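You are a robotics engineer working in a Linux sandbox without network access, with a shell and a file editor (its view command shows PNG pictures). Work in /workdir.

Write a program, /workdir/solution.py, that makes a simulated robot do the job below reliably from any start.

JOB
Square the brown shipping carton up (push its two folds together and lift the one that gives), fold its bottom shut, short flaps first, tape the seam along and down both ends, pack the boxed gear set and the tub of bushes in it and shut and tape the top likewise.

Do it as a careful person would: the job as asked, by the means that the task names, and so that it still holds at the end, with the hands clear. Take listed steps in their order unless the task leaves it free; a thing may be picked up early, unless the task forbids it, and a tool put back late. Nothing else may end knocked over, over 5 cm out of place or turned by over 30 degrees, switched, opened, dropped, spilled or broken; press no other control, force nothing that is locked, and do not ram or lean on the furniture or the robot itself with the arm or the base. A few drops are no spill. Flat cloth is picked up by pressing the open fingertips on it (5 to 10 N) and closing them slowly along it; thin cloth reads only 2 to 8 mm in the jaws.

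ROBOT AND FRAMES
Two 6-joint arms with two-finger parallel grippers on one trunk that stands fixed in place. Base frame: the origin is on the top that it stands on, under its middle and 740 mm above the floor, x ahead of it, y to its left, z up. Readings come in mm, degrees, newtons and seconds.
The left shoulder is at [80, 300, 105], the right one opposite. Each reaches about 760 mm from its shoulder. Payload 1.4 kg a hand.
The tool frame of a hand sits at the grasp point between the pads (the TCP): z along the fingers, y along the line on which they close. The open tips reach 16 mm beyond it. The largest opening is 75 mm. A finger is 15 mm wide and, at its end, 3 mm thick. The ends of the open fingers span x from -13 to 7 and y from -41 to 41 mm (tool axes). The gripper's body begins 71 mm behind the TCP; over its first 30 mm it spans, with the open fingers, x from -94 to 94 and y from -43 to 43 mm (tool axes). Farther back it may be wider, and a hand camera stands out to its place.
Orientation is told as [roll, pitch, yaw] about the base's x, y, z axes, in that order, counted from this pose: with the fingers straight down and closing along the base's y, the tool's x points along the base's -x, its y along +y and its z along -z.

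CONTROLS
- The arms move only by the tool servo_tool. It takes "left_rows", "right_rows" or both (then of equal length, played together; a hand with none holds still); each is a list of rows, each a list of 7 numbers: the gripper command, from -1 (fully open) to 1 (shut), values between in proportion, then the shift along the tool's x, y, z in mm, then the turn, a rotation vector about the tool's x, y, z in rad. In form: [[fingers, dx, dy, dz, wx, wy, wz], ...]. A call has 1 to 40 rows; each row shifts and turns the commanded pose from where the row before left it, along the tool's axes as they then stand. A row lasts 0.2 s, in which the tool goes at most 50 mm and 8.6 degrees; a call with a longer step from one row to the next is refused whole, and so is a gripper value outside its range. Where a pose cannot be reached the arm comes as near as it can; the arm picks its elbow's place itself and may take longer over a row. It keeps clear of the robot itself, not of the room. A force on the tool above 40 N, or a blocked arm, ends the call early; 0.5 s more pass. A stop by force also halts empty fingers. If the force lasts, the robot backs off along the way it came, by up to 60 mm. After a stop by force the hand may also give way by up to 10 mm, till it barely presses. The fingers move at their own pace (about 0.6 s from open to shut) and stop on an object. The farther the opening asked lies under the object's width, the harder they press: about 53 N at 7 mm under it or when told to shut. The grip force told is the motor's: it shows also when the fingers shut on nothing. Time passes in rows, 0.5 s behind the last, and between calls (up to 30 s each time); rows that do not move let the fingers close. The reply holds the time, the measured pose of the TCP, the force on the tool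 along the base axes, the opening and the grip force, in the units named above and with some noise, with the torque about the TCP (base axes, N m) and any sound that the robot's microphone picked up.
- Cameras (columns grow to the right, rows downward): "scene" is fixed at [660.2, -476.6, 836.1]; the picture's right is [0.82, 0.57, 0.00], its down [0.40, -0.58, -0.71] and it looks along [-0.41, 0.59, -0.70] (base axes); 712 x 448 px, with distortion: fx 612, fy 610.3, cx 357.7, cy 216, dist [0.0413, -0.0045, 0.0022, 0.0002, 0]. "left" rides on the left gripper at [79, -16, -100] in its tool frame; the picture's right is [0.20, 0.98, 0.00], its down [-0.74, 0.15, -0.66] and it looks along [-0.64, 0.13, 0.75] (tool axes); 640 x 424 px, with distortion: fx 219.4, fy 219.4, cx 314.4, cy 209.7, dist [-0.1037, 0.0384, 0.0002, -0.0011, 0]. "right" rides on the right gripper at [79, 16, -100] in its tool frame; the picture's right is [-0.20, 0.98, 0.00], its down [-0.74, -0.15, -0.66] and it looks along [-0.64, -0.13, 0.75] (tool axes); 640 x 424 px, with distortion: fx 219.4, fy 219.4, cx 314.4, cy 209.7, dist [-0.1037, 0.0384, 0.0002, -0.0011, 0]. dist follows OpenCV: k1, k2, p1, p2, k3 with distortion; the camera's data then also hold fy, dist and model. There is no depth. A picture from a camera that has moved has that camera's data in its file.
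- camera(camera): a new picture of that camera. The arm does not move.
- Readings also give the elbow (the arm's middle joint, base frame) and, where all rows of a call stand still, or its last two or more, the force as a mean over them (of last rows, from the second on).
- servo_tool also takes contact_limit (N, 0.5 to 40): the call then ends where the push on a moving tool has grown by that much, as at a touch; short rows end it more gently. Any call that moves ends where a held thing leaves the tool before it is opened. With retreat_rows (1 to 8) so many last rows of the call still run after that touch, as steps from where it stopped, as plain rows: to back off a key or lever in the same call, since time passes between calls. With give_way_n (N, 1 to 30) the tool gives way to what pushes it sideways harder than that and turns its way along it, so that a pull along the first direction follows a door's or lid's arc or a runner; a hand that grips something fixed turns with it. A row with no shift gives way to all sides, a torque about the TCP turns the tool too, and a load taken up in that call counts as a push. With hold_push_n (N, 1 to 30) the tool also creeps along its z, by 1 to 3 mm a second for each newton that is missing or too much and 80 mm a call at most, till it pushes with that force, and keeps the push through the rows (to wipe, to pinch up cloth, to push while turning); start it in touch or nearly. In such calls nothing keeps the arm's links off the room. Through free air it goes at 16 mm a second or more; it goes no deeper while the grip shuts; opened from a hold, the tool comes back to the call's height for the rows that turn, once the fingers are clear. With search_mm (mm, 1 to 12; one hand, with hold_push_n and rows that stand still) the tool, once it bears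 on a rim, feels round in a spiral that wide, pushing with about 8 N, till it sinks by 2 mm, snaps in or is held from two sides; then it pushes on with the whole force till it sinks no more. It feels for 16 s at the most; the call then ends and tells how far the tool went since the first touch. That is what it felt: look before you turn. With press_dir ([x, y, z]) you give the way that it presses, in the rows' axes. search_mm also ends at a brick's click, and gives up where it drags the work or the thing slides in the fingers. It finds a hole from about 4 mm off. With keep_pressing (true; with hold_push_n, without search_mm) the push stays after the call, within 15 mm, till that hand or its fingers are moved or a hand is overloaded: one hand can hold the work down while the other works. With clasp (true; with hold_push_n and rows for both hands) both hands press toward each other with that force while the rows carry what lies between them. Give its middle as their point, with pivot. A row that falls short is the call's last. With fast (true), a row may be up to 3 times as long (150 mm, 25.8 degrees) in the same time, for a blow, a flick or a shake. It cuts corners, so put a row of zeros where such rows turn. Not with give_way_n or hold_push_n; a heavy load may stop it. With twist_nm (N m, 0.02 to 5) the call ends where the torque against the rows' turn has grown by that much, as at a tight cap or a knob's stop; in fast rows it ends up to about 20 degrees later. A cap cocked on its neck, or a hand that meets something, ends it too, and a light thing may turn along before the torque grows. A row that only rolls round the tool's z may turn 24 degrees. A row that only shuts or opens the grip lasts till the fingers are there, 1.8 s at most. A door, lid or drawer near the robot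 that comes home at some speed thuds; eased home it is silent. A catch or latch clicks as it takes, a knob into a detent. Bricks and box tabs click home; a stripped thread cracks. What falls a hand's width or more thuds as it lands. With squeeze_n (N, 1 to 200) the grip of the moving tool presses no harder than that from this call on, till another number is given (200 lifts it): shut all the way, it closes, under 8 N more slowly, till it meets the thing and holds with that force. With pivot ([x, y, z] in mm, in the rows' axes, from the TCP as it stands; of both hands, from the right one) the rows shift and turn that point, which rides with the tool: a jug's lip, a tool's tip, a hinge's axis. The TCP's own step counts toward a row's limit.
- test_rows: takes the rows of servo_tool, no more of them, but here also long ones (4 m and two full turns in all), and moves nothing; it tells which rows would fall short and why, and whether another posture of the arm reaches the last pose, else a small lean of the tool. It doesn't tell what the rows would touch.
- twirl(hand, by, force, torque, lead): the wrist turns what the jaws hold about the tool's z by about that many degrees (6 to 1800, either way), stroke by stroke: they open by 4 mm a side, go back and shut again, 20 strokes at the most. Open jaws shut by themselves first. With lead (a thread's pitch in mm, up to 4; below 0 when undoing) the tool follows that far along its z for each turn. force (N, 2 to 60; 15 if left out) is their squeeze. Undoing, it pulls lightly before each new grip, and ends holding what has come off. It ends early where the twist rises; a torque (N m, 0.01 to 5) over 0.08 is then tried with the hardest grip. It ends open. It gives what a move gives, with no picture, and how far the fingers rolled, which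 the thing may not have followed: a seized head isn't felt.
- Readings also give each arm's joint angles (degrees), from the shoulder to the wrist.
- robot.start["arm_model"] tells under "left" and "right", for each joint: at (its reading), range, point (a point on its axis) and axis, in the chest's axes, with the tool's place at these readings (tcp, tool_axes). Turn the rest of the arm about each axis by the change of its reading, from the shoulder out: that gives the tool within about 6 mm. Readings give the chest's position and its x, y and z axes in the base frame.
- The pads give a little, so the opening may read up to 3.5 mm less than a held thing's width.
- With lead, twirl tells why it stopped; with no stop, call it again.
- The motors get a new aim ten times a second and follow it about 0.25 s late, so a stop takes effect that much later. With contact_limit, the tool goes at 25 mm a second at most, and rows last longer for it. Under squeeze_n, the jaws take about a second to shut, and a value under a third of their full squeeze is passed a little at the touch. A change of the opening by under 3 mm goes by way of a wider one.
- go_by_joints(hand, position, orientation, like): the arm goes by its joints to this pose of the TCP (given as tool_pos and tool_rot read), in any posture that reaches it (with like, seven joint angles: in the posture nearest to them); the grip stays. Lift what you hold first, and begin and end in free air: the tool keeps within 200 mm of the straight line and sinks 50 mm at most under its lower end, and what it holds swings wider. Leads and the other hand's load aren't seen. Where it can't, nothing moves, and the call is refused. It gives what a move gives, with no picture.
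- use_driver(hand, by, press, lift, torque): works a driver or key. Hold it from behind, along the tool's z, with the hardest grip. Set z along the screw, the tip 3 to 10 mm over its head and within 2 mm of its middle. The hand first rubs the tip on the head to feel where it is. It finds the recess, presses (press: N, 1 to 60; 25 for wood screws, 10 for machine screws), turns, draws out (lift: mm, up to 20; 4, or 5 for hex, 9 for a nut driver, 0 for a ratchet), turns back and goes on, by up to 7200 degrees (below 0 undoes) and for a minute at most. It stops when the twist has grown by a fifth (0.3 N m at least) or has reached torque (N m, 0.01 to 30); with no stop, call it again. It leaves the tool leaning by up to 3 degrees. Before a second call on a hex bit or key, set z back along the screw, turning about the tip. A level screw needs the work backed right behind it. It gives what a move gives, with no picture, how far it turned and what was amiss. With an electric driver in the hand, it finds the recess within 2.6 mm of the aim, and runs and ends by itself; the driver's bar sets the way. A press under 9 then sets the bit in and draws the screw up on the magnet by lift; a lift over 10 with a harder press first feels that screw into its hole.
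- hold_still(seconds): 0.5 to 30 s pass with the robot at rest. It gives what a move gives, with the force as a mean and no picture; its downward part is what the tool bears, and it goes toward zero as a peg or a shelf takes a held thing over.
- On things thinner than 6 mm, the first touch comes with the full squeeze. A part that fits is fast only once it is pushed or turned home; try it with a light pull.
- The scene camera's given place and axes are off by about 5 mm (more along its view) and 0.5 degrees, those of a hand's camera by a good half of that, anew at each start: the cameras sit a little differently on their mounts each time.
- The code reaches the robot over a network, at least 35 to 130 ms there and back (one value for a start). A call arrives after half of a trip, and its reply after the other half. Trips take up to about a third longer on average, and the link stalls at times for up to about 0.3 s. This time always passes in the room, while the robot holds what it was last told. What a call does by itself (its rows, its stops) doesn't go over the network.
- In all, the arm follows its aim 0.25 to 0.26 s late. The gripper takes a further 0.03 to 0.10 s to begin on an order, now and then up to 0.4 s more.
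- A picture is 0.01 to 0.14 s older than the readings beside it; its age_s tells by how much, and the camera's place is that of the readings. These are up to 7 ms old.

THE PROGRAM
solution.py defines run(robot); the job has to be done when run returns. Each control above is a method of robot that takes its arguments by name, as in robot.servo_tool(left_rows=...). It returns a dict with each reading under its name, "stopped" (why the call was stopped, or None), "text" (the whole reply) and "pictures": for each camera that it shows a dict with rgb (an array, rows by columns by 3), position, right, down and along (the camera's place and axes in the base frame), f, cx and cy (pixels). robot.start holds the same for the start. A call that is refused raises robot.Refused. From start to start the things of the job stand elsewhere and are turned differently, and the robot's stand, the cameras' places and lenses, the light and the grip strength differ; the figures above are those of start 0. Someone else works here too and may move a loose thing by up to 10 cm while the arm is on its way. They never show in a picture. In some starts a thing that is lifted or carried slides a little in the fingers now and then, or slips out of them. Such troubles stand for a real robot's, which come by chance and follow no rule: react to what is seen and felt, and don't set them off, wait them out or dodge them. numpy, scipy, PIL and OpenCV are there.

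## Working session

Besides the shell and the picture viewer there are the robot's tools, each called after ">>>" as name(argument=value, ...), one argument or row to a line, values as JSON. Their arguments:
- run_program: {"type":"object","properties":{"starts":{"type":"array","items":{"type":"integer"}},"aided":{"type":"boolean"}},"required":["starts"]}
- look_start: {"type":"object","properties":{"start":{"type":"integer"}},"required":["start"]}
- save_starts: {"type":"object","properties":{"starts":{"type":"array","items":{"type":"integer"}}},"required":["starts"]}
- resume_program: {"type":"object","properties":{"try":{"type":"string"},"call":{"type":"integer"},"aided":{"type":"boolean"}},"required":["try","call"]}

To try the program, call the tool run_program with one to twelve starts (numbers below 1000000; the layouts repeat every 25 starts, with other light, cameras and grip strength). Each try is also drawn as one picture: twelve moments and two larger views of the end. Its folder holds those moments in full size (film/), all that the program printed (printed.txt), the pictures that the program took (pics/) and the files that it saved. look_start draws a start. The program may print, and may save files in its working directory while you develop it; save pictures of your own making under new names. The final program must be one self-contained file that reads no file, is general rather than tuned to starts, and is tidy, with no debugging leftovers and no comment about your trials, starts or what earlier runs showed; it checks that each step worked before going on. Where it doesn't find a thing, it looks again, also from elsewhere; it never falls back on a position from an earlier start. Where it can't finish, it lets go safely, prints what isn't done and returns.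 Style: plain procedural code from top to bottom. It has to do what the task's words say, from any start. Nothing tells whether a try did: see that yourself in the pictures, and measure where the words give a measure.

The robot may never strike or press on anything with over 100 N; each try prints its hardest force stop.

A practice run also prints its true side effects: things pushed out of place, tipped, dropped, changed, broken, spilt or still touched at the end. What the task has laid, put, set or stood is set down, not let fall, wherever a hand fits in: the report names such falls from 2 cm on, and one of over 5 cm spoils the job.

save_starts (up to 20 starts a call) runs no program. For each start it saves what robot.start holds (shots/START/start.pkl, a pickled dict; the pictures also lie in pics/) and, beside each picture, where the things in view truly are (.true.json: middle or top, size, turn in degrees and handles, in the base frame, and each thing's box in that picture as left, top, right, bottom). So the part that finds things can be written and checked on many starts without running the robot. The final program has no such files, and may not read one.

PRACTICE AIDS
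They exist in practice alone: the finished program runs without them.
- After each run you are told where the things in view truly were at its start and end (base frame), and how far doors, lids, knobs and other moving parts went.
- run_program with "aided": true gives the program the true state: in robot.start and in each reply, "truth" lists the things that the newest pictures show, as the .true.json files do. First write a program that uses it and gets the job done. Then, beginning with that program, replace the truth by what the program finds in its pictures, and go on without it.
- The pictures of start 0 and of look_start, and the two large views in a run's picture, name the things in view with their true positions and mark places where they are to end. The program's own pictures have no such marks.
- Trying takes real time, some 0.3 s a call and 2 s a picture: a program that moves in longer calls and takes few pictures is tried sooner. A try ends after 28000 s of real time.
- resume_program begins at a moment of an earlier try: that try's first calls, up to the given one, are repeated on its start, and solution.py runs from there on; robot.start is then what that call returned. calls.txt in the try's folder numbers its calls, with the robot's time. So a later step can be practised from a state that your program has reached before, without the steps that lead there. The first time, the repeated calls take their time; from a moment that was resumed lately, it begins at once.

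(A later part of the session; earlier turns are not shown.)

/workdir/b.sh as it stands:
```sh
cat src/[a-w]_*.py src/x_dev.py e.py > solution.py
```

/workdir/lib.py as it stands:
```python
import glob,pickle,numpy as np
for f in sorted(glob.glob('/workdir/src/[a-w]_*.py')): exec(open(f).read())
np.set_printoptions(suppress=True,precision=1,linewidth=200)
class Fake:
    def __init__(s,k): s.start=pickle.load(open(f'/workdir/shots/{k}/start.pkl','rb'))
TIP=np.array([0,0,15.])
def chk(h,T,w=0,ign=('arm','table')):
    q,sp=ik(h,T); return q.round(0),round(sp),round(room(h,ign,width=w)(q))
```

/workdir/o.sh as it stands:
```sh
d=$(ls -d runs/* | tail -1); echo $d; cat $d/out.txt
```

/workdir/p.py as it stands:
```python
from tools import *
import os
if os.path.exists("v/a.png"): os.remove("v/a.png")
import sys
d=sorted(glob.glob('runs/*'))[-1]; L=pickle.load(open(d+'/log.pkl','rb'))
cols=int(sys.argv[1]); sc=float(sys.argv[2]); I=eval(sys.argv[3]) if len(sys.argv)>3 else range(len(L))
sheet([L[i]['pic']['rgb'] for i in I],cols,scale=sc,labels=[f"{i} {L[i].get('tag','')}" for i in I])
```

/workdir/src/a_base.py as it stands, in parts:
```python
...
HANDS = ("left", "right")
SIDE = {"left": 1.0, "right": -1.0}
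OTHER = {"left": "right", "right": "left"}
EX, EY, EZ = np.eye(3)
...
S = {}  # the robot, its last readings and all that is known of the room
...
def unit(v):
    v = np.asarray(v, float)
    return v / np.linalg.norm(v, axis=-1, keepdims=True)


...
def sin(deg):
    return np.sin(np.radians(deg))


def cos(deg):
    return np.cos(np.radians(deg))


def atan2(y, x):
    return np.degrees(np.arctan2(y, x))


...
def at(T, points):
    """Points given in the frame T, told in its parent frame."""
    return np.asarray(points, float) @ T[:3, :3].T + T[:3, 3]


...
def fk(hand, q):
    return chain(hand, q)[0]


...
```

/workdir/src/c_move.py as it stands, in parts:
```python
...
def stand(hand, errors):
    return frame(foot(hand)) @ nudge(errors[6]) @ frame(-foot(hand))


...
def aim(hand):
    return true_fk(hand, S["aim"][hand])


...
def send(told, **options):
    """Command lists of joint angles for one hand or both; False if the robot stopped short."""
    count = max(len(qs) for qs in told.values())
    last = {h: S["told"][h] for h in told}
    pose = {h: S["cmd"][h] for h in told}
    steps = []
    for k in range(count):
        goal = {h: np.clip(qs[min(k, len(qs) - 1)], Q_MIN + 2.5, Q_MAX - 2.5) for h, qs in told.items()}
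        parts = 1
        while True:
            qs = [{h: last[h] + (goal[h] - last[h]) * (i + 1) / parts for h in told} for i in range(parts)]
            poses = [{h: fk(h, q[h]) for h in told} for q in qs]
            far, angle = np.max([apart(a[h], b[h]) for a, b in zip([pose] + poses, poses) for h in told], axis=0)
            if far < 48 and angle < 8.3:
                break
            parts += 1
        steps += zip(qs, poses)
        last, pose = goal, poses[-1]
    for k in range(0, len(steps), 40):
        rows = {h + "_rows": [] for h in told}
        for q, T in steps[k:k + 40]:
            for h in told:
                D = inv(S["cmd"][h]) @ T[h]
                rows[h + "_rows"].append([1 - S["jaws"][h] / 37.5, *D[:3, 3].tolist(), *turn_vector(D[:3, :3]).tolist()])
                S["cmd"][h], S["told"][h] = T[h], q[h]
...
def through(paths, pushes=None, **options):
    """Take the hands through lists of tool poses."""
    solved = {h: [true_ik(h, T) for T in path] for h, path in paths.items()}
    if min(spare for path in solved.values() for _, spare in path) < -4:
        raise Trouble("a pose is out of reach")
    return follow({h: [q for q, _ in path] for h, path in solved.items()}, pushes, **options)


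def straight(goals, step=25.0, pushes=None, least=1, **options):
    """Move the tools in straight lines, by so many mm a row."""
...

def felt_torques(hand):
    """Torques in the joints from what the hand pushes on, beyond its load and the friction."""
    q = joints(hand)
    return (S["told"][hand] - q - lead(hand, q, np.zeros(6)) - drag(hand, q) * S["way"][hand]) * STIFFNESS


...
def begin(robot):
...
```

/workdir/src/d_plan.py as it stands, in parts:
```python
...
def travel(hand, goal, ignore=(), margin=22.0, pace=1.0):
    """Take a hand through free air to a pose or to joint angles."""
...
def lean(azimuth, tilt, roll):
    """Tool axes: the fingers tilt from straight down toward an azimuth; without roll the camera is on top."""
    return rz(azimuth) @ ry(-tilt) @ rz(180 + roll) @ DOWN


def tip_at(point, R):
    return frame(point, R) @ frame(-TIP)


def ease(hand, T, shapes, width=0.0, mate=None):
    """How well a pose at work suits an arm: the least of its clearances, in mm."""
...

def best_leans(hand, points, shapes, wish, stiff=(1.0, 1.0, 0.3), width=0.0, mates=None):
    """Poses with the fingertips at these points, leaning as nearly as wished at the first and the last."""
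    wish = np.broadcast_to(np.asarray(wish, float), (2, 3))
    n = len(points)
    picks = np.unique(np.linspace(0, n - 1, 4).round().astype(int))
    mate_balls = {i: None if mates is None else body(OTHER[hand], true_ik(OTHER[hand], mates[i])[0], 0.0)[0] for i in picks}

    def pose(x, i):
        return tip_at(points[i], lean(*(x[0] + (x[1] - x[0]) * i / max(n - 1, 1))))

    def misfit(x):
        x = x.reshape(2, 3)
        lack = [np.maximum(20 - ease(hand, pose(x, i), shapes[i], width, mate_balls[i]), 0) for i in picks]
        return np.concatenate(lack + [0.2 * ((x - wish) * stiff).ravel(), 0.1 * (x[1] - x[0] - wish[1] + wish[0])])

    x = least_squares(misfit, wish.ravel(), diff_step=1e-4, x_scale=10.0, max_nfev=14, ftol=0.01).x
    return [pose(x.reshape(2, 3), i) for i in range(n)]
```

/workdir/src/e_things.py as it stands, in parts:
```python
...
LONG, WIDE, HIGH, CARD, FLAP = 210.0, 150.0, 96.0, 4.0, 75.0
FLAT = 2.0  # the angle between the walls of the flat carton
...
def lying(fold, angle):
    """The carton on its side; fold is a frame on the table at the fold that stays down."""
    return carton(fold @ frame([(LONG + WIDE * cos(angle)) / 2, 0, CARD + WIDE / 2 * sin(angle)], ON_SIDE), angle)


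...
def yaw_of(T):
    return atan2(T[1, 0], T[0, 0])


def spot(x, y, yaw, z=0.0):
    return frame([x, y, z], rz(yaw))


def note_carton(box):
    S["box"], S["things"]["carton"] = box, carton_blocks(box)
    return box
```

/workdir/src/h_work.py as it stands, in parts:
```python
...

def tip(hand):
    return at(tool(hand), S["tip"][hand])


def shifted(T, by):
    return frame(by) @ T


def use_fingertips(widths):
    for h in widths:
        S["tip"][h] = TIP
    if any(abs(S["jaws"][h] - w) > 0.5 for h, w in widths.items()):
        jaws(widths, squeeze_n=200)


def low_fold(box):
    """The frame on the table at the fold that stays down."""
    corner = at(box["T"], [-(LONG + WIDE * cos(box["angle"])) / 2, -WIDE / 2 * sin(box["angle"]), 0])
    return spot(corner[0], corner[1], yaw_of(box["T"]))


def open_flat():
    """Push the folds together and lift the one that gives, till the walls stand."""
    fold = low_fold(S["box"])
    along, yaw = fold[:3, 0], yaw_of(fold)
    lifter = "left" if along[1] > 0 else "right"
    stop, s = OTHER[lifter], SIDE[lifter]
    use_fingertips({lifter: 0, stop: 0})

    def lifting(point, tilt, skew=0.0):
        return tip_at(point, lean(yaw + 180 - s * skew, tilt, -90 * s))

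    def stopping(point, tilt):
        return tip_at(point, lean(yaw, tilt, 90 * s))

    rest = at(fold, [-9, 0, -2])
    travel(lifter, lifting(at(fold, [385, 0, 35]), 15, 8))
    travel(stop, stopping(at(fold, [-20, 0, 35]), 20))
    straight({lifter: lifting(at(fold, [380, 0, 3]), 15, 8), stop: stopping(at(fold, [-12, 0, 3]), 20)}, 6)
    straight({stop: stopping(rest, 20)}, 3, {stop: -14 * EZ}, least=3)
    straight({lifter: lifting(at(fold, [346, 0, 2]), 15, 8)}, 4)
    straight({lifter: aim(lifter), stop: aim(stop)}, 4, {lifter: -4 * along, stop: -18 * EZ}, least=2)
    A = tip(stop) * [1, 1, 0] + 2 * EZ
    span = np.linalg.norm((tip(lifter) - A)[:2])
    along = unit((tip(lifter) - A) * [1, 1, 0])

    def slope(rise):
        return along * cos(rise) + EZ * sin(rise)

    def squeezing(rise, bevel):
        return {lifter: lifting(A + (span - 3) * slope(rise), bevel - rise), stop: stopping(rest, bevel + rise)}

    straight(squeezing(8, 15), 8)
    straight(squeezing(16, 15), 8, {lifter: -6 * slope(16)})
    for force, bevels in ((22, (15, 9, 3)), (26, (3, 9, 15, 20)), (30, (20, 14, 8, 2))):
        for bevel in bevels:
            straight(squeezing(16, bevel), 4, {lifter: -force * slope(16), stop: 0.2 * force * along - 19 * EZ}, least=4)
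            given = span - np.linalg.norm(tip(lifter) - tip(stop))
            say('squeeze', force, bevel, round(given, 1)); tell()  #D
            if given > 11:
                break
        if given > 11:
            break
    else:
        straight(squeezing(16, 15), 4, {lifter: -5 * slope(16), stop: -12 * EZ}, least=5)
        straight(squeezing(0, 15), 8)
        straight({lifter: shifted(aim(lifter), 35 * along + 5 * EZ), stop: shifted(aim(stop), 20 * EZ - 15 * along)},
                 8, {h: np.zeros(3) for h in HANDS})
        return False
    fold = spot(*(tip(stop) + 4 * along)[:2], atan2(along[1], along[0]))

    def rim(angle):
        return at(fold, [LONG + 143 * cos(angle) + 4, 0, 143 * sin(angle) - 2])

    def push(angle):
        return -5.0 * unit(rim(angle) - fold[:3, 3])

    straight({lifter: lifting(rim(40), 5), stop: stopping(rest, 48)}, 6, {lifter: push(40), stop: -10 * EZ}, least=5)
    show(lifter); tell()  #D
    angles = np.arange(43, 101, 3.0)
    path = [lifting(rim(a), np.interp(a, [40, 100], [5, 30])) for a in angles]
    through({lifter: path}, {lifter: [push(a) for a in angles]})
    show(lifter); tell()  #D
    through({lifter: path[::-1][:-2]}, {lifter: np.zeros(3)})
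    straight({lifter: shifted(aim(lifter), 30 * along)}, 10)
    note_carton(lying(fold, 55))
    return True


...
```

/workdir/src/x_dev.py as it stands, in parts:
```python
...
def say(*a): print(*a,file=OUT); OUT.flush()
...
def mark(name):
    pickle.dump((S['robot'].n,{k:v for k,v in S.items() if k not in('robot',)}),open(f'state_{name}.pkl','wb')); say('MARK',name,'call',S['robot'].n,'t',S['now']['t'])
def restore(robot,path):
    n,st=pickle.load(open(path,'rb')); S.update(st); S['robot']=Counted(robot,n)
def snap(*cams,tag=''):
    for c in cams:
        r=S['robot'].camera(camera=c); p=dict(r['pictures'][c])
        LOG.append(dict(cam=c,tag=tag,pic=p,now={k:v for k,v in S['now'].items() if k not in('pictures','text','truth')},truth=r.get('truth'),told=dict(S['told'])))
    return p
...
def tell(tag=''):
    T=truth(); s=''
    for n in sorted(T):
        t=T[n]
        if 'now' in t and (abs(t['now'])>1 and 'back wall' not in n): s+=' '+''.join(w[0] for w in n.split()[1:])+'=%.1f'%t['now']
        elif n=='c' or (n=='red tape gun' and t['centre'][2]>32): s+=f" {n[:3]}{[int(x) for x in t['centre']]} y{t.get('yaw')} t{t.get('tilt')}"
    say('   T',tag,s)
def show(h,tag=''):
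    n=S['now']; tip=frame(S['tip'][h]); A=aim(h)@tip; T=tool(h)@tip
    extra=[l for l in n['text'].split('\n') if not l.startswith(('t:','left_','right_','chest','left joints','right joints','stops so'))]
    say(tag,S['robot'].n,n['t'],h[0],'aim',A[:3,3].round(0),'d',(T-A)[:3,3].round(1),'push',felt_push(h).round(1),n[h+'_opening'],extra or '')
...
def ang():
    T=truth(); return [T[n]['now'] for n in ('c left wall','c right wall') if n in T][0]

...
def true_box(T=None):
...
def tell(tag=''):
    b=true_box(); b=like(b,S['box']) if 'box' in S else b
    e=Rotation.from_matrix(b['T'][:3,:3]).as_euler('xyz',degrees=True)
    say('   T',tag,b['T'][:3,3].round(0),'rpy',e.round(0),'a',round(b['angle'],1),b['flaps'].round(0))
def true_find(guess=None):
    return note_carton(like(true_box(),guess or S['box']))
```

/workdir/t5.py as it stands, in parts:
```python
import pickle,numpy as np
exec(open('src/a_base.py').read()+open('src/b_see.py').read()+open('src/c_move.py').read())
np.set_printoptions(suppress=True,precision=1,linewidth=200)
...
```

```bash
cd /workdir && python3 - <<'E'
s=open('src/d_plan.py').read()
s=s[:s.index('def best_leans')]+'''def easiest(hand, choices, shapes=(), width=0.0, mate=None, enough=16.0):
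    """Of several lists of poses, the first that suits the arm well, or else the best."""
    best = (-np.inf, None)
    for poses in choices:
        picks = np.unique(np.linspace(0, len(poses) - 1, 5).round().astype(int))
        score = min(ease(hand, poses[i], shapes, width, mate).min() for i in picks)
        if score > best[0]:
            best = (score, poses)
        if score > enough:
            break
    say('easiest', hand, round(best[0]))  #D
    return best[1]
'''
open('src/d_plan.py','w').write(s)
s=open('src/h_work.py').read()
s=s[:s.index('def open_flat')]+'''def open_flat():
    """Push the folds together and lift the one that gives, till the walls part."""
    fold = low_fold(S["box"])
    along, yaw = fold[:3, 0], yaw_of(fold)
    lifter = "left" if along[1] > 0 else "right"
    stop, s = OTHER[lifter], SIDE[lifter]
    use_fingertips({lifter: 0, stop: 0})

    def lifting(point, tilt, skew=0.0):
        return tip_at(point, lean(yaw + 180 - s * skew, tilt, -90 * s))

    def stopping(point, tilt):
        return tip_at(point, lean(yaw, tilt, 90 * s))

    rest = at(fold, [-9, 0, -2])
    travel(lifter, lifting(at(fold, [385, 0, 35]), 15, 8))
    travel(stop, stopping(at(fold, [-20, 0, 35]), 30))
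    straight({lifter: lifting(at(fold, [380, 0, 3]), 15, 8), stop: stopping(at(fold, [-12, 0, 3]), 30)}, 6)
    straight({stop: stopping(rest, 30)}, 3, {stop: -12 * EZ}, least=3)
    straight({lifter: lifting(at(fold, [346, 0, 2]), 15, 8)}, 4)
    straight({lifter: aim(lifter), stop: aim(stop)}, 4, {lifter: -4 * along, stop: -14 * EZ}, least=2)
    corner = tip(stop) * [1, 1, 0] + 2 * EZ
    span = np.linalg.norm((tip(lifter) - corner)[:2])
    along = unit((tip(lifter) - corner) * [1, 1, 0])

    def slope(rise):
        return along * cos(rise) + EZ * sin(rise)

    def squeezing(rise, bevel, tilt):
        return {lifter: lifting(corner + (span - 3) * slope(rise), bevel - rise), stop: stopping(rest, tilt)}

    straight(squeezing(8, 15, 30), 8)
    straight(squeezing(14, 3, 42), 8, {lifter: -6 * slope(14)})
    # The walls part when the fingertips bear right on the creases, so they are rolled over the folds.
    parted = False
    for force, bevel, tilt in ((19, 3, 52), (20, 3, 42), (21, 3, 32), (24, 3, 52), (25, 3, 42), (25, 9, 30),
                               (28, 18, 50), (29, 12, 38), (30, 6, 24), (30, 0, 42), (30, 16, 52), (30, 8, 24)):
        straight(squeezing(14, bevel, tilt), 4, {lifter: -force * slope(14), stop: 0.35 * force * along - 16 * EZ}, least=4)
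        parted = span - np.linalg.norm(tip(lifter) - tip(stop)) > 13
        say('squeeze', force, bevel, tilt, round(span - np.linalg.norm(tip(lifter) - tip(stop)), 1))  #D
        if parted:
            break
    straight({h: aim(h) for h in HANDS}, 4, {lifter: -6 * slope(14), stop: -10 * EZ}, least=4)
    if not parted:
        straight(squeezing(0, 15, 30), 8)
    straight({lifter: shifted(aim(lifter), 30 * along + 5 * EZ), stop: shifted(aim(stop), 20 * EZ - 12 * along)},
             8, {h: np.zeros(3) for h in HANDS})
    note_carton(lying(spot(*(corner + 4 * along)[:2], atan2(along[1], along[0])), 18 if parted else FLAT))


def overbend():
    """Raise the fold on and lean the walls well past upright, since the creases spring back."""
    box = S["box"]
    fold = low_fold(box)
    along, yaw = fold[:3, 0], yaw_of(fold)
    hand = "left" if along[1] > 0 else "right"
    stop, s = OTHER[hand], SIDE[hand]
    use_fingertips({hand: 36, stop: 0})

    def straddling(angle, roll, off=0.0):
        top = 2 * CARD + WIDE * sin(angle)
        on_wall = CARD / sin(angle) + (top - 19 - CARD) * cos(angle) / sin(angle)
        on_fold = WIDE * cos(angle) + CARD * sin(angle) - 0.62 * (19 - CARD - CARD * cos(angle))
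        point = [LONG + max(on_wall, on_fold) - 15.3 + 0.8 * off, 0, top - 9.5 + 0.6 * off]
        return tip_at(at(fold, point), lean(yaw + 180, 32, roll))

    def push(angle, spring):
        diagonal = atan2(WIDE * sin(angle), LONG + WIDE * cos(angle))
        steep = np.interp(angle, [30, 70, 100, 134], [diagonal + 4, diagonal + 12, 68, 88])
        return max(4.0, spring / max(sin(angle - steep), 0.2)) * -(along * cos(steep) + EZ * sin(steep))

    def rising(angles):
        through({hand: [straddling(a, roll) for a in angles]},
                {hand: [push(a, np.interp(a - box["angle"], [0, 25, 110], [0.5, 2.5, 4.7])) for a in angles]})

    roll = -90 * s
    pose = tip_at(at(fold, [-7, 0, 0]), lean(yaw, 50, 90 * s))
    travel(stop, shifted(pose, 20 * EZ - 12 * along), margin=10)
    travel(hand, straddling(box["angle"], roll, 30), margin=12)
    straight({hand: straddling(box["angle"], roll, 8), stop: pose}, 6, {stop: -12 * EZ})
    rising(np.linspace(box["angle"], 100, 24))
    show(hand); tell()  #D
    straight({stop: shifted(pose, 10 * EZ - 15 * along)}, 8, {stop: np.zeros(3)})
    straight({stop: shifted(pose, 15 * EZ - 95 * along + 60 * EX)}, 20)
    tell()  #D
    rising(np.linspace(100, 135, 12)[1:])
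    show(hand); tell()  #D
    S['robot'].hold_still(seconds=30); tell()  #D
    back = np.linspace(135, 82, 15)[1:]
    through({hand: [straddling(a, roll) for a in back]}, {hand: [push(max(a, 105), (a - 82) / 12) for a in back]})
    show(hand); tell()  #D
    straight({hand: straddling(82, roll, 30)}, 6, {hand: np.zeros(3)})
    note_carton(lying(fold, 81))
'''
open('src/h_work.py','w').write(s)
E
cat > e.py <<'E'
def trial(robot):
    restore(robot,'/workdir/runs/010_start9/state_flat.pkl')
    note_carton(true_box()); tell()
    open_flat(); snap('scene'); tell(); true_find()
    mark('open')
    overbend(); snap('scene'); tell(); true_find()
    mark('sq')
E
sh b.sh
```

```text
(no output)
```

>>> resume_program(
  try="010_start9",
  call=43,
  aided=true,
)

```text
start 9: the program ran to its end; ended at 94 s after 20 calls; force stops 0; side effects: none; picture: runs/024_start9/film.png
truly, at the start (base frame, mm): brown shipping carton middle [215.0, 140.0, 2.0], turned 90.0 degrees; boxed gear set middle [346.0, -104.0, 18.0], turned 88.0 degrees; brown shipping carton inside top [257.0, 140.0, 79.0], turned 90.0 degrees; tub of bushes middle [132.0, -51.0, 19.0], turned 80.0 degrees; brown shipping carton back bottom flap middle [301.0, 290.0, 11.0], turned to 0.0 degrees (shut 90.0, open 0.0); blue plug middle [325.0, -444.0, 7.0], turned -90.0 degrees; brown shipping carton back wall middle [215.0, 290.0, 11.0], turned to 178.0 degrees (shut 90.0, open 0.0); brown shipping carton front bottom flap middle [301.0, 140.0, 2.0], turned to 0.0 degrees (shut 90.0, open 0.0); brown shipping carton left bottom flap middle [297.0, 110.0, 8.0], turned to 0.0 degrees (shut 90.0, open 0.0); blue plug middle [325.0, -496.0, 7.0], turned -90.0 degrees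; brown shipping carton left wall middle [215.0, 110.0, 8.0], turned to 2.0 degrees (shut 90.0, open 0.0); brown shipping carton back top flap middle [129.0, 290.0, 11.0], turned to 0.0 degrees (shut 90.0, open 0.0); blue motor lead middle [201.0, -470.0, 3.0]; brown shipping carton front top flap middle [129.0, 140.0, 2.0], turned to 0.0 degrees (shut 90.0, open 0.0); brown shipping carton left top flap middle [133.0, 110.0, 8.0], turned to 0.0 degrees (shut 90.0, open 0.0); red tape gun middle [186.0, 541.0, 29.0], turned -170.0 degrees
truly, at the end (base frame, mm): brown shipping carton middle [195.0, -38.0, 2.0], turned 82.0 degrees; boxed gear set middle [349.0, -310.0, 18.0], turned 88.0 degrees; brown shipping carton inside top [236.0, -44.0, 79.0], turned 82.0 degrees; tub of bushes middle [248.0, -336.0, 19.0], turned 80.0 degrees; brown shipping carton back wall middle [215.0, 107.0, 38.0], turned to 167.7 degrees (shut 90.0, open 0.0); brown shipping carton left wall middle [190.0, -70.0, 22.0], turned to 12.3 degrees (shut 90.0, open 0.0); brown shipping carton back bottom flap middle [301.0, 95.0, 38.0], turned to 0.0 degrees (shut 90.0, open 0.0); brown shipping carton back top flap middle [130.0, 119.0, 38.0], turned to 0.0 degrees (shut 90.0, open 0.0); brown shipping carton right wall middle [220.0, 139.0, 18.0], turned to 12.3 degrees (shut 90.0, open 0.0); brown shipping carton left bottom flap middle [272.0, -82.0, 22.0], turned to 0.0 degrees (shut 90.0, open 0.0); brown shipping carton right bottom flap middle [302.0, 127.0, 18.0], turned to -0.1 degrees (shut 90.0, open 0.0); brown shipping carton right top flap middle [138.0, 150.0, 18.0], turned to -0.1 degrees (shut 90.0, open 0.0); brown shipping carton left top flap middle [108.0, -58.0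, 22.0], turned to -0.0 degrees (shut 90.0, open 0.0); brown shipping carton front bottom flap middle [280.0, -50.0, 2.0], turned to 0.0 degrees (shut 90.0, open 0.0); brown shipping carton front top flap middle [109.0, -26.0, 2.0], turned to 0.1 degrees (shut 90.0, open 0.0); blue motor lead middle [201.0, -470.0, 3.0]
truly, parts that move: brown shipping carton back bottom flap turns from 90 (shut) to 0 (open) degrees: 0 at the start, 0 to 0 on the way, 0 at the end; brown shipping carton back wall turns from 90 (shut) to 0 (open) degrees: 178 at the start, 144.2 to 178 on the way, 167.7 at the end; brown shipping carton front bottom flap turns from 90 (shut) to 0 (open) degrees: 0 at the start, 0 to 0 on the way, 0 at the end; brown shipping carton left bottom flap turns from 90 (shut) to 0 (open) degrees: 0 at the start, 0 to 0 on the way, 0 at the end; brown shipping carton left wall turns from 90 (shut) to 0 (open) degrees: 2 at the start, 2 to 35.8 on the way, 12.3 at the end; brown shipping carton back top flap turns from 90 (shut) to 0 (open) degrees: 0 at the start, 0 to 0 on the way, 0 at the end; brown shipping carton front top flap turns from 90 (shut) to 0 (open) degrees: 0 at the start, 0 to 0.1 on the way, 0.1 at the end; brown shipping carton left top flap turns from 90 (shut) to 0 (open) degrees: 0 at the start, 0 to 0 on the way, -0 at the end
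The robot stopped short: ["right hand out of reach, approached as far as the arm can: row 4 (row 4: the arm would meet the robot's body; short by 14.0 mm and 1.0 degrees)"]
```

```bash
cd /workdir && sh o.sh
```

```text
runs/024_start9
   T  [208.  78.   6.] rpy [90.  0. 83.] a 2.0 [ 0. -0.  0.  0.  0. -0.  0.  0.]
squeeze 19 3 52 3.5
squeeze 20 3 42 18.2
   T  [207.  60.  14.] rpy [90.  0. 82.] a 7.7 [ 0. -0.  0.  0. -0. -0.  0.  0.]
MARK open call 56 t 79.6
 61 91.7 l aim [206.  56. 146.] d [  3.9   5.7 -16.2] push [-0.1 -0.3 -0.2] 36.1 
   T  [205.  34.  20.] rpy [90. -0. 82.] a 12.3 [ 0. -0.  0.  0. -0. -0.  0.  0.]
  File "solution.py", line 847, in run
    try: trial(robot)
  File "solution.py", line 884, in trial
    overbend(); snap('scene'); tell(); true_find()
  File "solution.py", line 791, in overbend
    straight({stop: shifted(pose, 15 * EZ - 95 * along + 60 * EX)}, 20)
  File "solution.py", line 405, in straight
    return through({h: [between(start[h], T, (i + 1) / n) for i in range(n)] for h, T in goals.items()},
                   pushes, **options)
  File "solution.py", line 397, in through
    return follow({h: [q for q, _ in path] for h, path in solved.items()}, pushes, **options)
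  File "solution.py", line 389, in follow
    return send(told, **options)
  File "solution.py", line 853, in send
    if not ok and not S.get('lenient'): raise Trouble('stopped '+S['now']['text'].split('\n')[-1])
<run_path>.Trouble: stopped chest axes: [[1.0, 0.0, 0.0], [0.0, 1.0, 0.0], [0.0, 0.0, 1.0]]


real 23
```

```bash
cd /workdir && python3 - <<'E'
s=open('src/h_work.py').read()
a=s.index("    straight({h: aim(h) for h in HANDS}, 4, {lifter: -6")
b=s.index("def overbend")
s=s[:a]+'''    straight({h: aim(h) for h in HANDS}, 4, {lifter: -9 * slope(14), stop: -12 * EZ}, least=3)
    fold = spot(*(corner + 4 * along)[:2], atan2(along[1], along[0]))
    if parted:
        angles = np.arange(40, 93, 3.0)
        folds = [at(fold, [LONG + WIDE * cos(a), 0, CARD + WIDE * sin(a)]) for a in angles]
        path = [lifting(p + 9 * along - 12 * EZ, -7) for p in folds]
        straight({lifter: path[0], stop: stopping(rest, 48)}, 5, {lifter: -6 * slope(16)}, least=4)
        through({lifter: path}, {lifter: [-5 * unit(p - corner) for p in folds]})
        show(lifter); tell()  #D
        through({lifter: path[::-2]}, {lifter: np.zeros(3)})
    else:
        straight(squeezing(0, 15, 30), 8)
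    straight({lifter: shifted(aim(lifter), 30 * along + 5 * EZ), stop: shifted(aim(stop), 20 * EZ - 12 * along)},
             8, {h: np.zeros(3) for h in HANDS})
    note_carton(lying(fold, 45 if parted else FLAT))


'''+s[b:]
s=s.replace('''    straight({stop: shifted(pose, 15 * EZ - 95 * along + 60 * EX)}, 20)
''','''    note_carton(lying(fold, 100))
    travel(stop, HOME, margin=12)
''')
s=s.replace("def tip(hand):","HOME = np.array([0.0, -5.0, 95.0, 65.0, 0.0, 0.0])\n\n\ndef tip(hand):")
open('src/h_work.py','w').write(s)
exec(open('lib.py').read())
print(fk('left',HOME))
for x in (205,235):
  for a in (40,60,80,92):
    for t in (0,-7,-14):
        T=tip_at([x,-105+219+150*cos(a),150*sin(a)-8],lean(270,t,-90)); print(x,a,t,chk('left',T))
E
sh b.sh
```

```text
[[ -0.9   0.    0.4 363.6]
 [  0.    1.    0.  300. ]
 [ -0.4   0.   -0.9 191.6]
 [  0.    0.    0.    1. ]]Traceback (most recent call last):
  File "<stdin>", line 33, in <module>
  File "<string>", line 8, in chk
  File "<string>", line 35, in room
KeyError: 'things'
```

>>> resume_program(
  try="010_start9",
  call=43,
  aided=true,
)

```text
start 9: the program ran to its end; ended at 143 s after 28 calls; force stops 0; side effects: none; picture: runs/025_start9/film.png
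truly, at the start (base frame, mm): brown shipping carton middle [215.0, 140.0, 2.0], turned 90.0 degrees; boxed gear set middle [346.0, -104.0, 18.0], turned 88.0 degrees; brown shipping carton inside top [257.0, 140.0, 79.0], turned 90.0 degrees; tub of bushes middle [132.0, -51.0, 19.0], turned 80.0 degrees; brown shipping carton back bottom flap middle [301.0, 290.0, 11.0], turned to 0.0 degrees (shut 90.0, open 0.0); blue plug middle [325.0, -444.0, 7.0], turned -90.0 degrees; brown shipping carton back wall middle [215.0, 290.0, 11.0], turned to 178.0 degrees (shut 90.0, open 0.0); brown shipping carton front bottom flap middle [301.0, 140.0, 2.0], turned to 0.0 degrees (shut 90.0, open 0.0); brown shipping carton left bottom flap middle [297.0, 110.0, 8.0], turned to 0.0 degrees (shut 90.0, open 0.0); blue plug middle [325.0, -496.0, 7.0], turned -90.0 degrees; brown shipping carton left wall middle [215.0, 110.0, 8.0], turned to 2.0 degrees (shut 90.0, open 0.0); brown shipping carton back top flap middle [129.0, 290.0, 11.0], turned to 0.0 degrees (shut 90.0, open 0.0); blue motor lead middle [201.0, -470.0, 3.0]; brown shipping carton front top flap middle [129.0, 140.0, 2.0], turned to 0.0 degrees (shut 90.0, open 0.0); brown shipping carton left top flap middle [133.0, 110.0, 8.0], turned to 0.0 degrees (shut 90.0, open 0.0); red tape gun middle [186.0, 541.0, 29.0], turned -170.0 degrees
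truly, at the end (base frame, mm): boxed gear set middle [349.0, -310.0, 18.0], turned 88.0 degrees; brown shipping carton inside top [232.0, -62.0, 79.0], turned 82.0 degrees; tub of bushes middle [248.0, -336.0, 19.0], turned 80.0 degrees; brown shipping carton back wall middle [209.0, 80.0, 67.0], turned to 156.0 degrees (shut 90.0, open 0.0); brown shipping carton right wall middle [214.0, 117.0, 32.0], turned to 24.0 degrees (shut 90.0, open 0.0); brown shipping carton back top flap middle [123.0, 92.0, 67.0], turned to 0.0 degrees (shut 90.0, open 0.0); brown shipping carton back bottom flap middle [294.0, 68.0, 67.0], turned to 0.0 degrees (shut 90.0, open 0.0); brown shipping carton right top flap middle [133.0, 128.0, 32.0], turned to -0.0 degrees (shut 90.0, open 0.0); brown shipping carton right bottom flap middle [296.0, 105.0, 32.0], turned to -0.0 degrees (shut 90.0, open 0.0); brown shipping carton left bottom flap middle [266.0, -104.0, 36.0], turned to 0.0 degrees (shut 90.0, open 0.0); brown shipping carton left wall middle [185.0, -93.0, 36.0], turned to 24.0 degrees (shut 90.0, open 0.0); brown shipping carton front bottom flap middle [275.0, -68.0, 2.0], turned to 0.1 degrees (shut 90.0, open 0.0); brown shipping carton left top flap middle [103.0, -81.0, 36.0], turned to -0.0 degrees (shut 90.0, open 0.0); blue plug middle [325.0, -444.0, 7.0], turned -90.0 degrees; blue plug middle [325.0, -496.0, 7.0], turned -90.0 degrees; blue motor lead middle [201.0, -470.0, 3.0]
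truly, parts that move: brown shipping carton back bottom flap turns from 90 (shut) to 0 (open) degrees: 0 at the start, 0 to 0 on the way, 0 at the end; brown shipping carton back wall turns from 90 (shut) to 0 (open) degrees: 178 at the start, 86.9 to 178 on the way, 156 at the end; brown shipping carton front bottom flap turns from 90 (shut) to 0 (open) degrees: 0 at the start, 0 to 0.1 on the way, 0.1 at the end; brown shipping carton left bottom flap turns from 90 (shut) to 0 (open) degrees: 0 at the start, 0 to 0 on the way, 0 at the end; brown shipping carton left wall turns from 90 (shut) to 0 (open) degrees: 2 at the start, 2 to 93.1 on the way, 24 at the end; brown shipping carton back top flap turns from 90 (shut) to 0 (open) degrees: 0 at the start, 0 to 0 on the way, 0 at the end; brown shipping carton front top flap turns from 90 (shut) to 0 (open) degrees: 0 at the start, 0 to 0.1 on the way, 0.1 at the end; brown shipping carton left top flap turns from 90 (shut) to 0 (open) degrees: 0 at the start, 0 to 0 on the way, -0 at the end
```

```bash
cd /workdir && sh o.sh
```

```text
runs/025_start9
   T  [208.  78.   6.] rpy [90.  0. 83.] a 2.0 [ 0. -0.  0.  0.  0. -0.  0.  0.]
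squeeze 19 3 52 4.2
squeeze 20 3 42 18.8
 56 83.5 l aim [210. 100. 142.] d [-3.1 -8.4 -3.2] push [ 0.9 -2.  -0.6] 0.0 
   T  [194. -19.  80.] rpy [90.  1. 82.] a 93.1 [ 0. -0.  0.  0. -0. -0.  0. -0.]
   T  [204.  45.  46.] rpy [90.  0. 82.] a 34.3 [ 0. -0.  0.  0. -0. -0.  0. -0.]
MARK open call 59 t 87.2
 64 99.6 l aim [205.  54. 146.] d [  2.7   5.4 -13.8] push [-0.1 -0.3 -0.4] 36.1 
   T  [200.  15.  46.] rpy [90. -0. 82.] a 34.1 [ 0. -0.  0.  0. -0. -0.  0. -0.]
   T  [201.  16.  45.] rpy [90. -0. 82.] a 33.9 [ 0. -0.  0.  0. -0. -0.  0. -0.]
 67 106.6 l aim [196. -12. 105.] d [ -0.4  18.9 -23.6] push [-0.4 -0.7 -0.6] 36.1 
   T  [199.  12.  35.] rpy [90. -0. 82.] a 25.1 [ 0. -0.  0.  0. -0. -0.  0. -0.]
   T  [199.  12.  34.] rpy [90.  0. 82.] a 24.0 [ 0. -0.  0.  0. -0. -0.  0.  0.]
 69 140.5 l aim [211.  95. 147.] d [ 0.8  2.3 -7.5] push [0.1 0.5 0.9] 36.1 
   T  [199.  12.  34.] rpy [90.  0. 82.] a 24.0 [ 0. -0.  0.  0. -0. -0.  0.  0.]
   T  [199.  12.  34.] rpy [90.  0. 82.] a 24.0 [ 0. -0.  0.  0. -0. -0.  0.  0.]
MARK sq call 71 t 142.4
real 48
```

```bash
cd /workdir && cat >> lib.py <<'E'
begin(Fake(9))
E
python3 - <<'E'
s=open('src/h_work.py').read()
s=s.replace("angles = np.arange(40, 93, 3.0)","angles = np.arange(40, 107, 3.0)")
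s=s.replace('''        show(lifter); tell()  #D
        through({lifter: path[::-2]}, {lifter: np.zeros(3)})
''','''        show(lifter); tell()  #D
        for w in ([],[5],[10],[30],[30,30],[30]*4):  #D
            for x in w: S['now']=S['robot'].hold_still(seconds=x)  #D
            a0=ang(); through({lifter: path[::-2]}, {lifter: np.zeros(3)}); a1=ang()  #D
            S['now']=S['robot'].hold_still(seconds=5); say(w,a0,a1,ang())  #D
            through({lifter: path[::2]}, {lifter: [-5 * unit(p - corner) for p in folds[::2]]})  #D
        through({lifter: path[::-2]}, {lifter: np.zeros(3)})
''')
open('src/h_work.py','w').write(s)
exec(open('lib.py').read())
for x in (205,235):
  for a in (40,80,92,110):
    for t in (0,-7,-14):
        T=tip_at([x,-105+219+150*cos(a),150*sin(a)-8],lean(270,t,-90)); print(x,a,t,chk('left',T))
E
sed -i 's/^    overbend.*//' e.py; sh b.sh
```

```text
205 40 0 (array([-21., -15., 123.,  73.,   0., -21.]), 15, 57)
205 40 -7 (array([-26., -12., 121.,  75.,   6., -26.]), 13, 65)
205 40 -14 (array([-31.,  -9., 119.,  77.,  12., -32.]), 11, 72)
205 80 0 (array([-40.,  -5., 103.,  82.,   0., -40.]), 6, 112)
205 80 -7 (array([-44.,  -1.,  99.,  87.,   5., -44.]), 1, 109)
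205 80 -14 (array([-47.,   4.,  95.,  91.,   9., -48.]), -3, 100)
205 92 0 (array([-45.,  -0.,  98.,  83.,   0., -45.]), 5, 99)
205 92 -7 (array([-48.,   5.,  93.,  88.,   5., -49.]), 0, 91)
205 92 -14 (array([-51.,  10.,  88.,  93.,   9., -52.]), -5, 85)
205 110 0 (array([-51.,   7.,  92.,  81.,   0., -51.]), 7, 80)
205 110 -7 (array([-54.,  13.,  86.,  87.,   4., -54.]), 1, 78)
205 110 -14 (array([-56.,  18.,  80.,  94.,   8., -57.]), -6, 78)
235 40 0 (array([-18.,  -9., 118.,  71.,   0., -18.]), 17, 67)
235 40 -7 (array([-23.,  -6., 116.,  73.,   6., -23.]), 15, 74)
235 40 -14 (array([-28.,  -3., 114.,  76.,  12., -28.]), 12, 79)
235 80 0 (array([-36.,   0.,  98.,  82.,   0., -36.]), 6, 111)
235 80 -7 (array([-40.,   4.,  94.,  86.,   5., -40.]), 2, 112)
235 80 -14 (array([-43.,   9.,  90.,  91.,  10., -44.]), -3, 114)
235 92 0 (array([-41.,   4.,  93.,  83.,   0., -41.]), 5, 112)
235 92 -7 (array([-44.,   9.,  88.,  88.,   5., -44.]), 0, 113)
235 92 -14 (array([-47.,  14.,  83.,  93.,   9., -48.]), -5, 113)
235 110 0 (array([-47.,  11.,  87.,  82.,   0., -47.]), 6, 110)
235 110 -7 (array([-50.,  17.,  81.,  88.,   5., -50.]), 0, 107)
235 110 -14 (array([-52.,  22.,  74.,  95.,   9., -53.]), -7, 99)
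```

>>> resume_program(
  try="010_start9",
  call=43,
  aided=true,
)

```text
start 9: the program ran to its end; ended at 388 s after 43 calls; force stops 0; side effects: none; picture: runs/026_start9/film.png
truly, at the start (base frame, mm): brown shipping carton middle [215.0, 140.0, 2.0], turned 90.0 degrees; boxed gear set middle [346.0, -104.0, 18.0], turned 88.0 degrees; brown shipping carton inside top [257.0, 140.0, 79.0], turned 90.0 degrees; tub of bushes middle [132.0, -51.0, 19.0], turned 80.0 degrees; brown shipping carton back bottom flap middle [301.0, 290.0, 11.0], turned to 0.0 degrees (shut 90.0, open 0.0); blue plug middle [325.0, -444.0, 7.0], turned -90.0 degrees; brown shipping carton back wall middle [215.0, 290.0, 11.0], turned to 178.0 degrees (shut 90.0, open 0.0); brown shipping carton front bottom flap middle [301.0, 140.0, 2.0], turned to 0.0 degrees (shut 90.0, open 0.0); brown shipping carton left bottom flap middle [297.0, 110.0, 8.0], turned to 0.0 degrees (shut 90.0, open 0.0); blue plug middle [325.0, -496.0, 7.0], turned -90.0 degrees; brown shipping carton left wall middle [215.0, 110.0, 8.0], turned to 2.0 degrees (shut 90.0, open 0.0); brown shipping carton back top flap middle [129.0, 290.0, 11.0], turned to 0.0 degrees (shut 90.0, open 0.0); blue motor lead middle [201.0, -470.0, 3.0]; brown shipping carton front top flap middle [129.0, 140.0, 2.0], turned to 0.0 degrees (shut 90.0, open 0.0); brown shipping carton left top flap middle [133.0, 110.0, 8.0], turned to 0.0 degrees (shut 90.0, open 0.0); red tape gun middle [186.0, 541.0, 29.0], turned -170.0 degrees
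truly, at the end (base frame, mm): brown shipping carton middle [171.0, -11.0, 2.0], turned 84.0 degrees; boxed gear set middle [349.0, -310.0, 18.0], turned 88.0 degrees; brown shipping carton inside top [213.0, -16.0, 79.0], turned 84.0 degrees; tub of bushes middle [248.0, -336.0, 19.0], turned 80.0 degrees; brown shipping carton left wall middle [163.0, -90.0, 74.0], turned to 68.4 degrees (shut 90.0, open 0.0); brown shipping carton left bottom flap middle [245.0, -97.0, 74.0], turned to 1.4 degrees (shut 90.0, open 0.0); brown shipping carton left top flap middle [81.0, -82.0, 74.0], turned to -0.0 degrees (shut 90.0, open 0.0); brown shipping carton right wall middle [184.0, 122.0, 73.0], turned to 68.4 degrees (shut 90.0, open 0.0); brown shipping carton right bottom flap middle [266.0, 114.0, 73.0], turned to 0.0 degrees (shut 90.0, open 0.0); brown shipping carton front bottom flap middle [257.0, -20.0, 2.0], turned to 0.0 degrees (shut 90.0, open 0.0); brown shipping carton right top flap middle [102.0, 130.0, 73.0], turned to 0.0 degrees (shut 90.0, open 0.0); brown shipping carton back wall middle [176.0, 43.0, 145.0], turned to 111.6 degrees (shut 90.0, open 0.0); brown shipping carton back bottom flap middle [262.0, 35.0, 145.0], turned to 0.0 degrees (shut 90.0, open 0.0); brown shipping carton back top flap middle [90.0, 52.0, 145.0], turned to 0.0 degrees (shut 90.0, open 0.0); red tape gun middle [186.0, 541.0, 29.0], turned -170.0 degrees; blue motor lead middle [201.0, -470.0, 3.0]
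truly, parts that move: brown shipping carton back bottom flap turns from 90 (shut) to 0 (open) degrees: 0 at the start, 0 to 0 on the way, 0 at the end; brown shipping carton back wall turns from 90 (shut) to 0 (open) degrees: 178 at the start, 62.6 to 178 on the way, 111.6 at the end; brown shipping carton front bottom flap turns from 90 (shut) to 0 (open) degrees: 0 at the start, 0 to 0.1 on the way, 0 at the end; brown shipping carton left bottom flap turns from 90 (shut) to 0 (open) degrees: 0 at the start, 0 to 4 on the way, 1.4 at the end; brown shipping carton left wall turns from 90 (shut) to 0 (open) degrees: 2 at the start, 2 to 117.4 on the way, 68.4 at the end; brown shipping carton back top flap turns from 90 (shut) to 0 (open) degrees: 0 at the start, 0 to 0 on the way, 0 at the end; brown shipping carton front top flap turns from 90 (shut) to 0 (open) degrees: 0 at the start, 0 to 0.8 on the way, 0.8 at the end; brown shipping carton left top flap turns from 90 (shut) to 0 (open) degrees: 0 at the start, 0 to 0 on the way, -0 at the end
```

```bash
cd /workdir && sh o.sh
```

```text
runs/026_start9
   T  [208.  78.   6.] rpy [90.  0. 83.] a 2.0 [ 0. -0.  0.  0.  0. -0.  0.  0.]
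squeeze 19 3 52 4.1
squeeze 20 3 42 18.7
 56 84.5 l aim [205.  61. 136.] d [-4.  -0.6 -3. ] push [ 0.8 -3.2 -2. ] 0.0 
   T  [191. -29.  78.] rpy [90.  2. 83.] a 109.6 [ 4. -0.  0.  0. -0. -0.  0.  0.]
[] 109.6 46.9 46.9
[5] 110.4 58.7 58.7
[10] 112.8 62.8 62.8
[30] 115.3 65.8 65.8
[30, 30] 116.8 67.7 67.7
[30, 30, 30, 30] 117.4 68.4 68.4
   T  [173.  16.  73.] rpy [90. -0. 84.] a 68.4 [ 1.  0.  0.  0. -0.  0.  1.  0.]
MARK open call 86 t 388.3
MARK sq call 86 t 388.3
real 199
```

```bash
cd /workdir && python3 - <<'E'
s=open('src/h_work.py').read()
a=s.index("    straight({h: aim(h) for h in HANDS}, 4, {lifter: -9")
s=s[:a]+'''    straight({h: aim(h) for h in HANDS}, 4, {lifter: -9 * slope(14), stop: -12 * EZ}, least=3)
    fold = spot(*(corner + 4 * along)[:2], atan2(along[1], along[0]))
    if not parted:
        straight(squeezing(0, 15, 30), 8)
        straight({lifter: shifted(aim(lifter), 30 * along + 5 * EZ), stop: shifted(aim(stop), 20 * EZ - 12 * along)},
                 8, {h: np.zeros(3) for h in HANDS})
        note_carton(lying(fold, FLAT))
        return
    folds = [at(fold, [LONG + WIDE * cos(a), 0, CARD + WIDE * sin(a)]) for a in np.arange(40, 107, 3.0)]
    path = [lifting(p + 9 * along - 12 * EZ, -5) for p in folds]
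    straight({lifter: path[0], stop: stopping(rest, 50)}, 5, {lifter: -6 * slope(16)}, least=4)
    through({lifter: path}, {lifter: [-5 * unit(p - corner) for p in folds]})
    wait(10)
    show(lifter); tell()  #D
    through({lifter: path[:2:-2]}, {lifter: np.zeros(3)})
    straight({lifter: shifted(aim(lifter), 30 * along + 15 * EZ)}, 15)
    tell()  #D
    note_carton(lying(fold, 61))
    overbend(fold, lifter)


def overbend(fold, hand):
    """Lean the walls well past upright and hold them there, since the creases spring back."""
    along, stop = fold[:3, 0], OTHER[hand]
    use_fingertips({hand: 36})

    def straddling(angle, off=0.0):
        top = 2 * CARD + WIDE * sin(angle)
        wall = (CARD + (top - 19 - CARD) * cos(angle)) / sin(angle)
        point = at(fold, [LONG + wall - 15.3 + 0.7 * off, 0, top - 9.5 + 0.7 * off])
        return tip_at(point, lean(yaw_of(fold) + 180, 32, -90 * SIDE[hand]))

    def push(angle, spring):
        steep = np.interp(angle, [60, 100, 135], [38, 70, 88])
        return max(4.0, spring / sin(angle - steep)) * -(along * cos(steep) + EZ * sin(steep))

    def rising(angles):
        through({hand: [straddling(a) for a in angles]}, {hand: [push(a, (a - 55) / 16) for a in angles]})

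    straight({hand: straddling(61, 30)}, 15)
    straight({hand: straddling(61)}, 6)
    rising(np.linspace(61, 103, 14))
    show(hand); tell()  #D
    straight({stop: shifted(aim(stop), 12 * EZ - 15 * along)}, 8, {stop: np.zeros(3)})
    note_carton(lying(fold, 103))
    travel(stop, HOME, margin=12)
    tell()  #D
    rising(np.linspace(103, 138, 12)[1:])
    wait(16)
    show(hand); tell()  #D
    back = np.linspace(138, 82, 15)[1:]
    through({hand: [straddling(a) for a in back]}, {hand: [push(max(a, 110), (a - 82) / 12) for a in back]})
    show(hand); tell()  #D
    straight({hand: straddling(82, 30)}, 6, {hand: np.zeros(3)})
    note_carton(lying(fold, 80))
'''
s=s.replace("def open_flat():\n    \"\"\"Push the folds together and lift the one that gives, till the walls part.","def square_up():\n    \"\"\"Push the folds together and lift the one that gives, till the walls stand.")
open('src/h_work.py','w').write(s)
s=open('src/c_move.py').read()
s=s.replace("def felt_torques","def wait(seconds):\n    S[\"now\"] = S[\"robot\"].hold_still(seconds=seconds)\n\n\ndef felt_torques")
s=s.replace("        parts = 1\n        while True:\n","        for parts in range(1, 60):\n").replace("            parts += 1\n","")
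open('src/c_move.py','w').write(s)
E
cat > e.py <<'E'
def trial(robot):
    restore(robot,'/workdir/runs/010_start9/state_flat.pkl')
    note_carton(true_box()); tell()
    square_up(); snap('scene'); tell(); true_find()
    mark('sq')
E
sh b.sh
```

```text
(no output)
```

>>> resume_program(
  try="010_start9",
  call=43,
  aided=true,
)

```text
start 9: the program ran to its end; ended at 136 s after 27 calls; force stops 0; side effects: none; picture: runs/027_start9/film.png
truly, at the start (base frame, mm): brown shipping carton middle [215.0, 140.0, 2.0], turned 90.0 degrees; boxed gear set middle [346.0, -104.0, 18.0], turned 88.0 degrees; brown shipping carton inside top [257.0, 140.0, 79.0], turned 90.0 degrees; tub of bushes middle [132.0, -51.0, 19.0], turned 80.0 degrees; brown shipping carton back bottom flap middle [301.0, 290.0, 11.0], turned to 0.0 degrees (shut 90.0, open 0.0); blue plug middle [325.0, -444.0, 7.0], turned -90.0 degrees; brown shipping carton back wall middle [215.0, 290.0, 11.0], turned to 178.0 degrees (shut 90.0, open 0.0); brown shipping carton front bottom flap middle [301.0, 140.0, 2.0], turned to 0.0 degrees (shut 90.0, open 0.0); brown shipping carton left bottom flap middle [297.0, 110.0, 8.0], turned to 0.0 degrees (shut 90.0, open 0.0); blue plug middle [325.0, -496.0, 7.0], turned -90.0 degrees; brown shipping carton left wall middle [215.0, 110.0, 8.0], turned to 2.0 degrees (shut 90.0, open 0.0); brown shipping carton back top flap middle [129.0, 290.0, 11.0], turned to 0.0 degrees (shut 90.0, open 0.0); blue motor lead middle [201.0, -470.0, 3.0]; brown shipping carton front top flap middle [129.0, 140.0, 2.0], turned to 0.0 degrees (shut 90.0, open 0.0); brown shipping carton left top flap middle [133.0, 110.0, 8.0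], turned to 0.0 degrees (shut 90.0, open 0.0); red tape gun middle [186.0, 541.0, 29.0], turned -170.0 degrees
truly, at the end (base frame, mm): boxed gear set middle [349.0, -310.0, 18.0], turned 88.0 degrees; brown shipping carton inside top [246.0, -4.0, 79.0], turned 91.0 degrees; tub of bushes middle [248.0, -336.0, 19.0], turned 80.0 degrees; brown shipping carton right wall middle [203.0, 100.0, 79.0], turned to 91.9 degrees (shut 90.0, open 0.0); brown shipping carton right bottom flap middle [285.0, 100.0, 79.0], turned to -0.0 degrees (shut 90.0, open 0.0); brown shipping carton right top flap middle [121.0, 99.0, 79.0], turned to -0.0 degrees (shut 90.0, open 0.0); brown shipping carton back wall middle [204.0, -10.0, 155.0], turned to 88.1 degrees (shut 90.0, open 0.0); brown shipping carton back bottom flap middle [290.0, -9.0, 155.0], turned to 0.0 degrees (shut 90.0, open 0.0); brown shipping carton back top flap middle [118.0, -11.0, 155.0], turned to 0.0 degrees (shut 90.0, open 0.0); brown shipping carton left bottom flap middle [288.0, -113.0, 79.0], turned to 1.2 degrees (shut 90.0, open 0.0); brown shipping carton front bottom flap middle [290.0, -4.0, 2.0], turned to 0.0 degrees (shut 90.0, open 0.0); brown shipping carton left wall middle [205.0, -114.0, 79.0], turned to 91.9 degrees (shut 90.0, open 0.0); blue plug middle [325.0, -444.0, 7.0], turned -90.0 degrees; brown shipping carton left top flap middle [123.0, -115.0, 79.0], turned to -0.0 degrees (shut 90.0, open 0.0); blue plug middle [325.0, -496.0, 7.0], turned -90.0 degrees; blue motor lead middle [201.0, -470.0, 3.0]
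truly, parts that move: brown shipping carton back bottom flap turns from 90 (shut) to 0 (open) degrees: 0 at the start, 0 to 0 on the way, 0 at the end; brown shipping carton back wall turns from 90 (shut) to 0 (open) degrees: 178 at the start, 45 to 178 on the way, 88.1 at the end; brown shipping carton front bottom flap turns from 90 (shut) to 0 (open) degrees: 0 at the start, 0 to 0 on the way, 0 at the end; brown shipping carton left bottom flap turns from 90 (shut) to 0 (open) degrees: 0 at the start, 0 to 3.5 on the way, 1.2 at the end; brown shipping carton left wall turns from 90 (shut) to 0 (open) degrees: 2 at the start, 2 to 135 on the way, 91.9 at the end; brown shipping carton back top flap turns from 90 (shut) to 0 (open) degrees: 0 at the start, 0 to 0 on the way, 0 at the end; brown shipping carton front top flap turns from 90 (shut) to 0 (open) degrees: 0 at the start, 0 to 0.2 on the way, 0.2 at the end; brown shipping carton left top flap turns from 90 (shut) to 0 (open) degrees: 0 at the start, 0 to 0 on the way, -0 at the end
```

```bash
cd /workdir && sh o.sh; python3 p.py 1 1
```

```text
runs/027_start9
   T  [208.  78.   6.] rpy [90.  0. 83.] a 2.0 [ 0. -0.  0.  0.  0. -0.  0.  0.]
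squeeze 19 3 52 4.2
squeeze 20 3 42 18.8
 57 95.1 l aim [205.  62. 136.] d [-2.7 -3.3 -3. ] push [ 0.7 -2.8 -1.9] 0.0 
   T  [192. -32.  78.] rpy [90.  1. 83.] a 108.9 [ 4. -0.  0.  0. -0. -0.  0.  0.]
   T  [201.  25.  68.] rpy [90.  0. 82.] a 58.2 [ 1. -0.  0.  0. -0. -0.  0.  0.]
 63 107.0 l aim [204.  53. 145.] d [ 1.2 -0.8 -1.1] push [ 0.1 -0.5 -3.9] 36.8 
   T  [194. -30.  78.] rpy [90.  1. 81.] a 102.3 [ 1. -0.  0.  0. -0. -0.  0.  0.]
   T  [214. -28.  76.] rpy [90.  0. 92.] a 105.3 [ 1. -0.  0.  0. -0. -0.  0.  0.]
 67 130.5 l aim [195. -10.  99.] d [3.3 8.4 3.2] push [-1.2 -3.6 -9. ] 35.7 
   T  [204. -60.  57.] rpy [90. -0. 91.] a 135.0 [ 1. -0.  0.  0. -0. -0.  0.  0.]
 68 133.9 l aim [210. 101. 147.] d [-1.1 -3.2  0. ] push [ 0.3  0.9 -2.1] 36.2 
   T  [204. -10.  78.] rpy [90. -0. 91.] a 93.7 [ 1. -0.  0.  0. -0. -0.  0.  0.]
   T  [204.  -7.  79.] rpy [90.  0. 91.] a 91.9 [ 1. -0.  0.  0. -0. -0.  0.  0.]
MARK sq call 70 t 135.5
real 108
```

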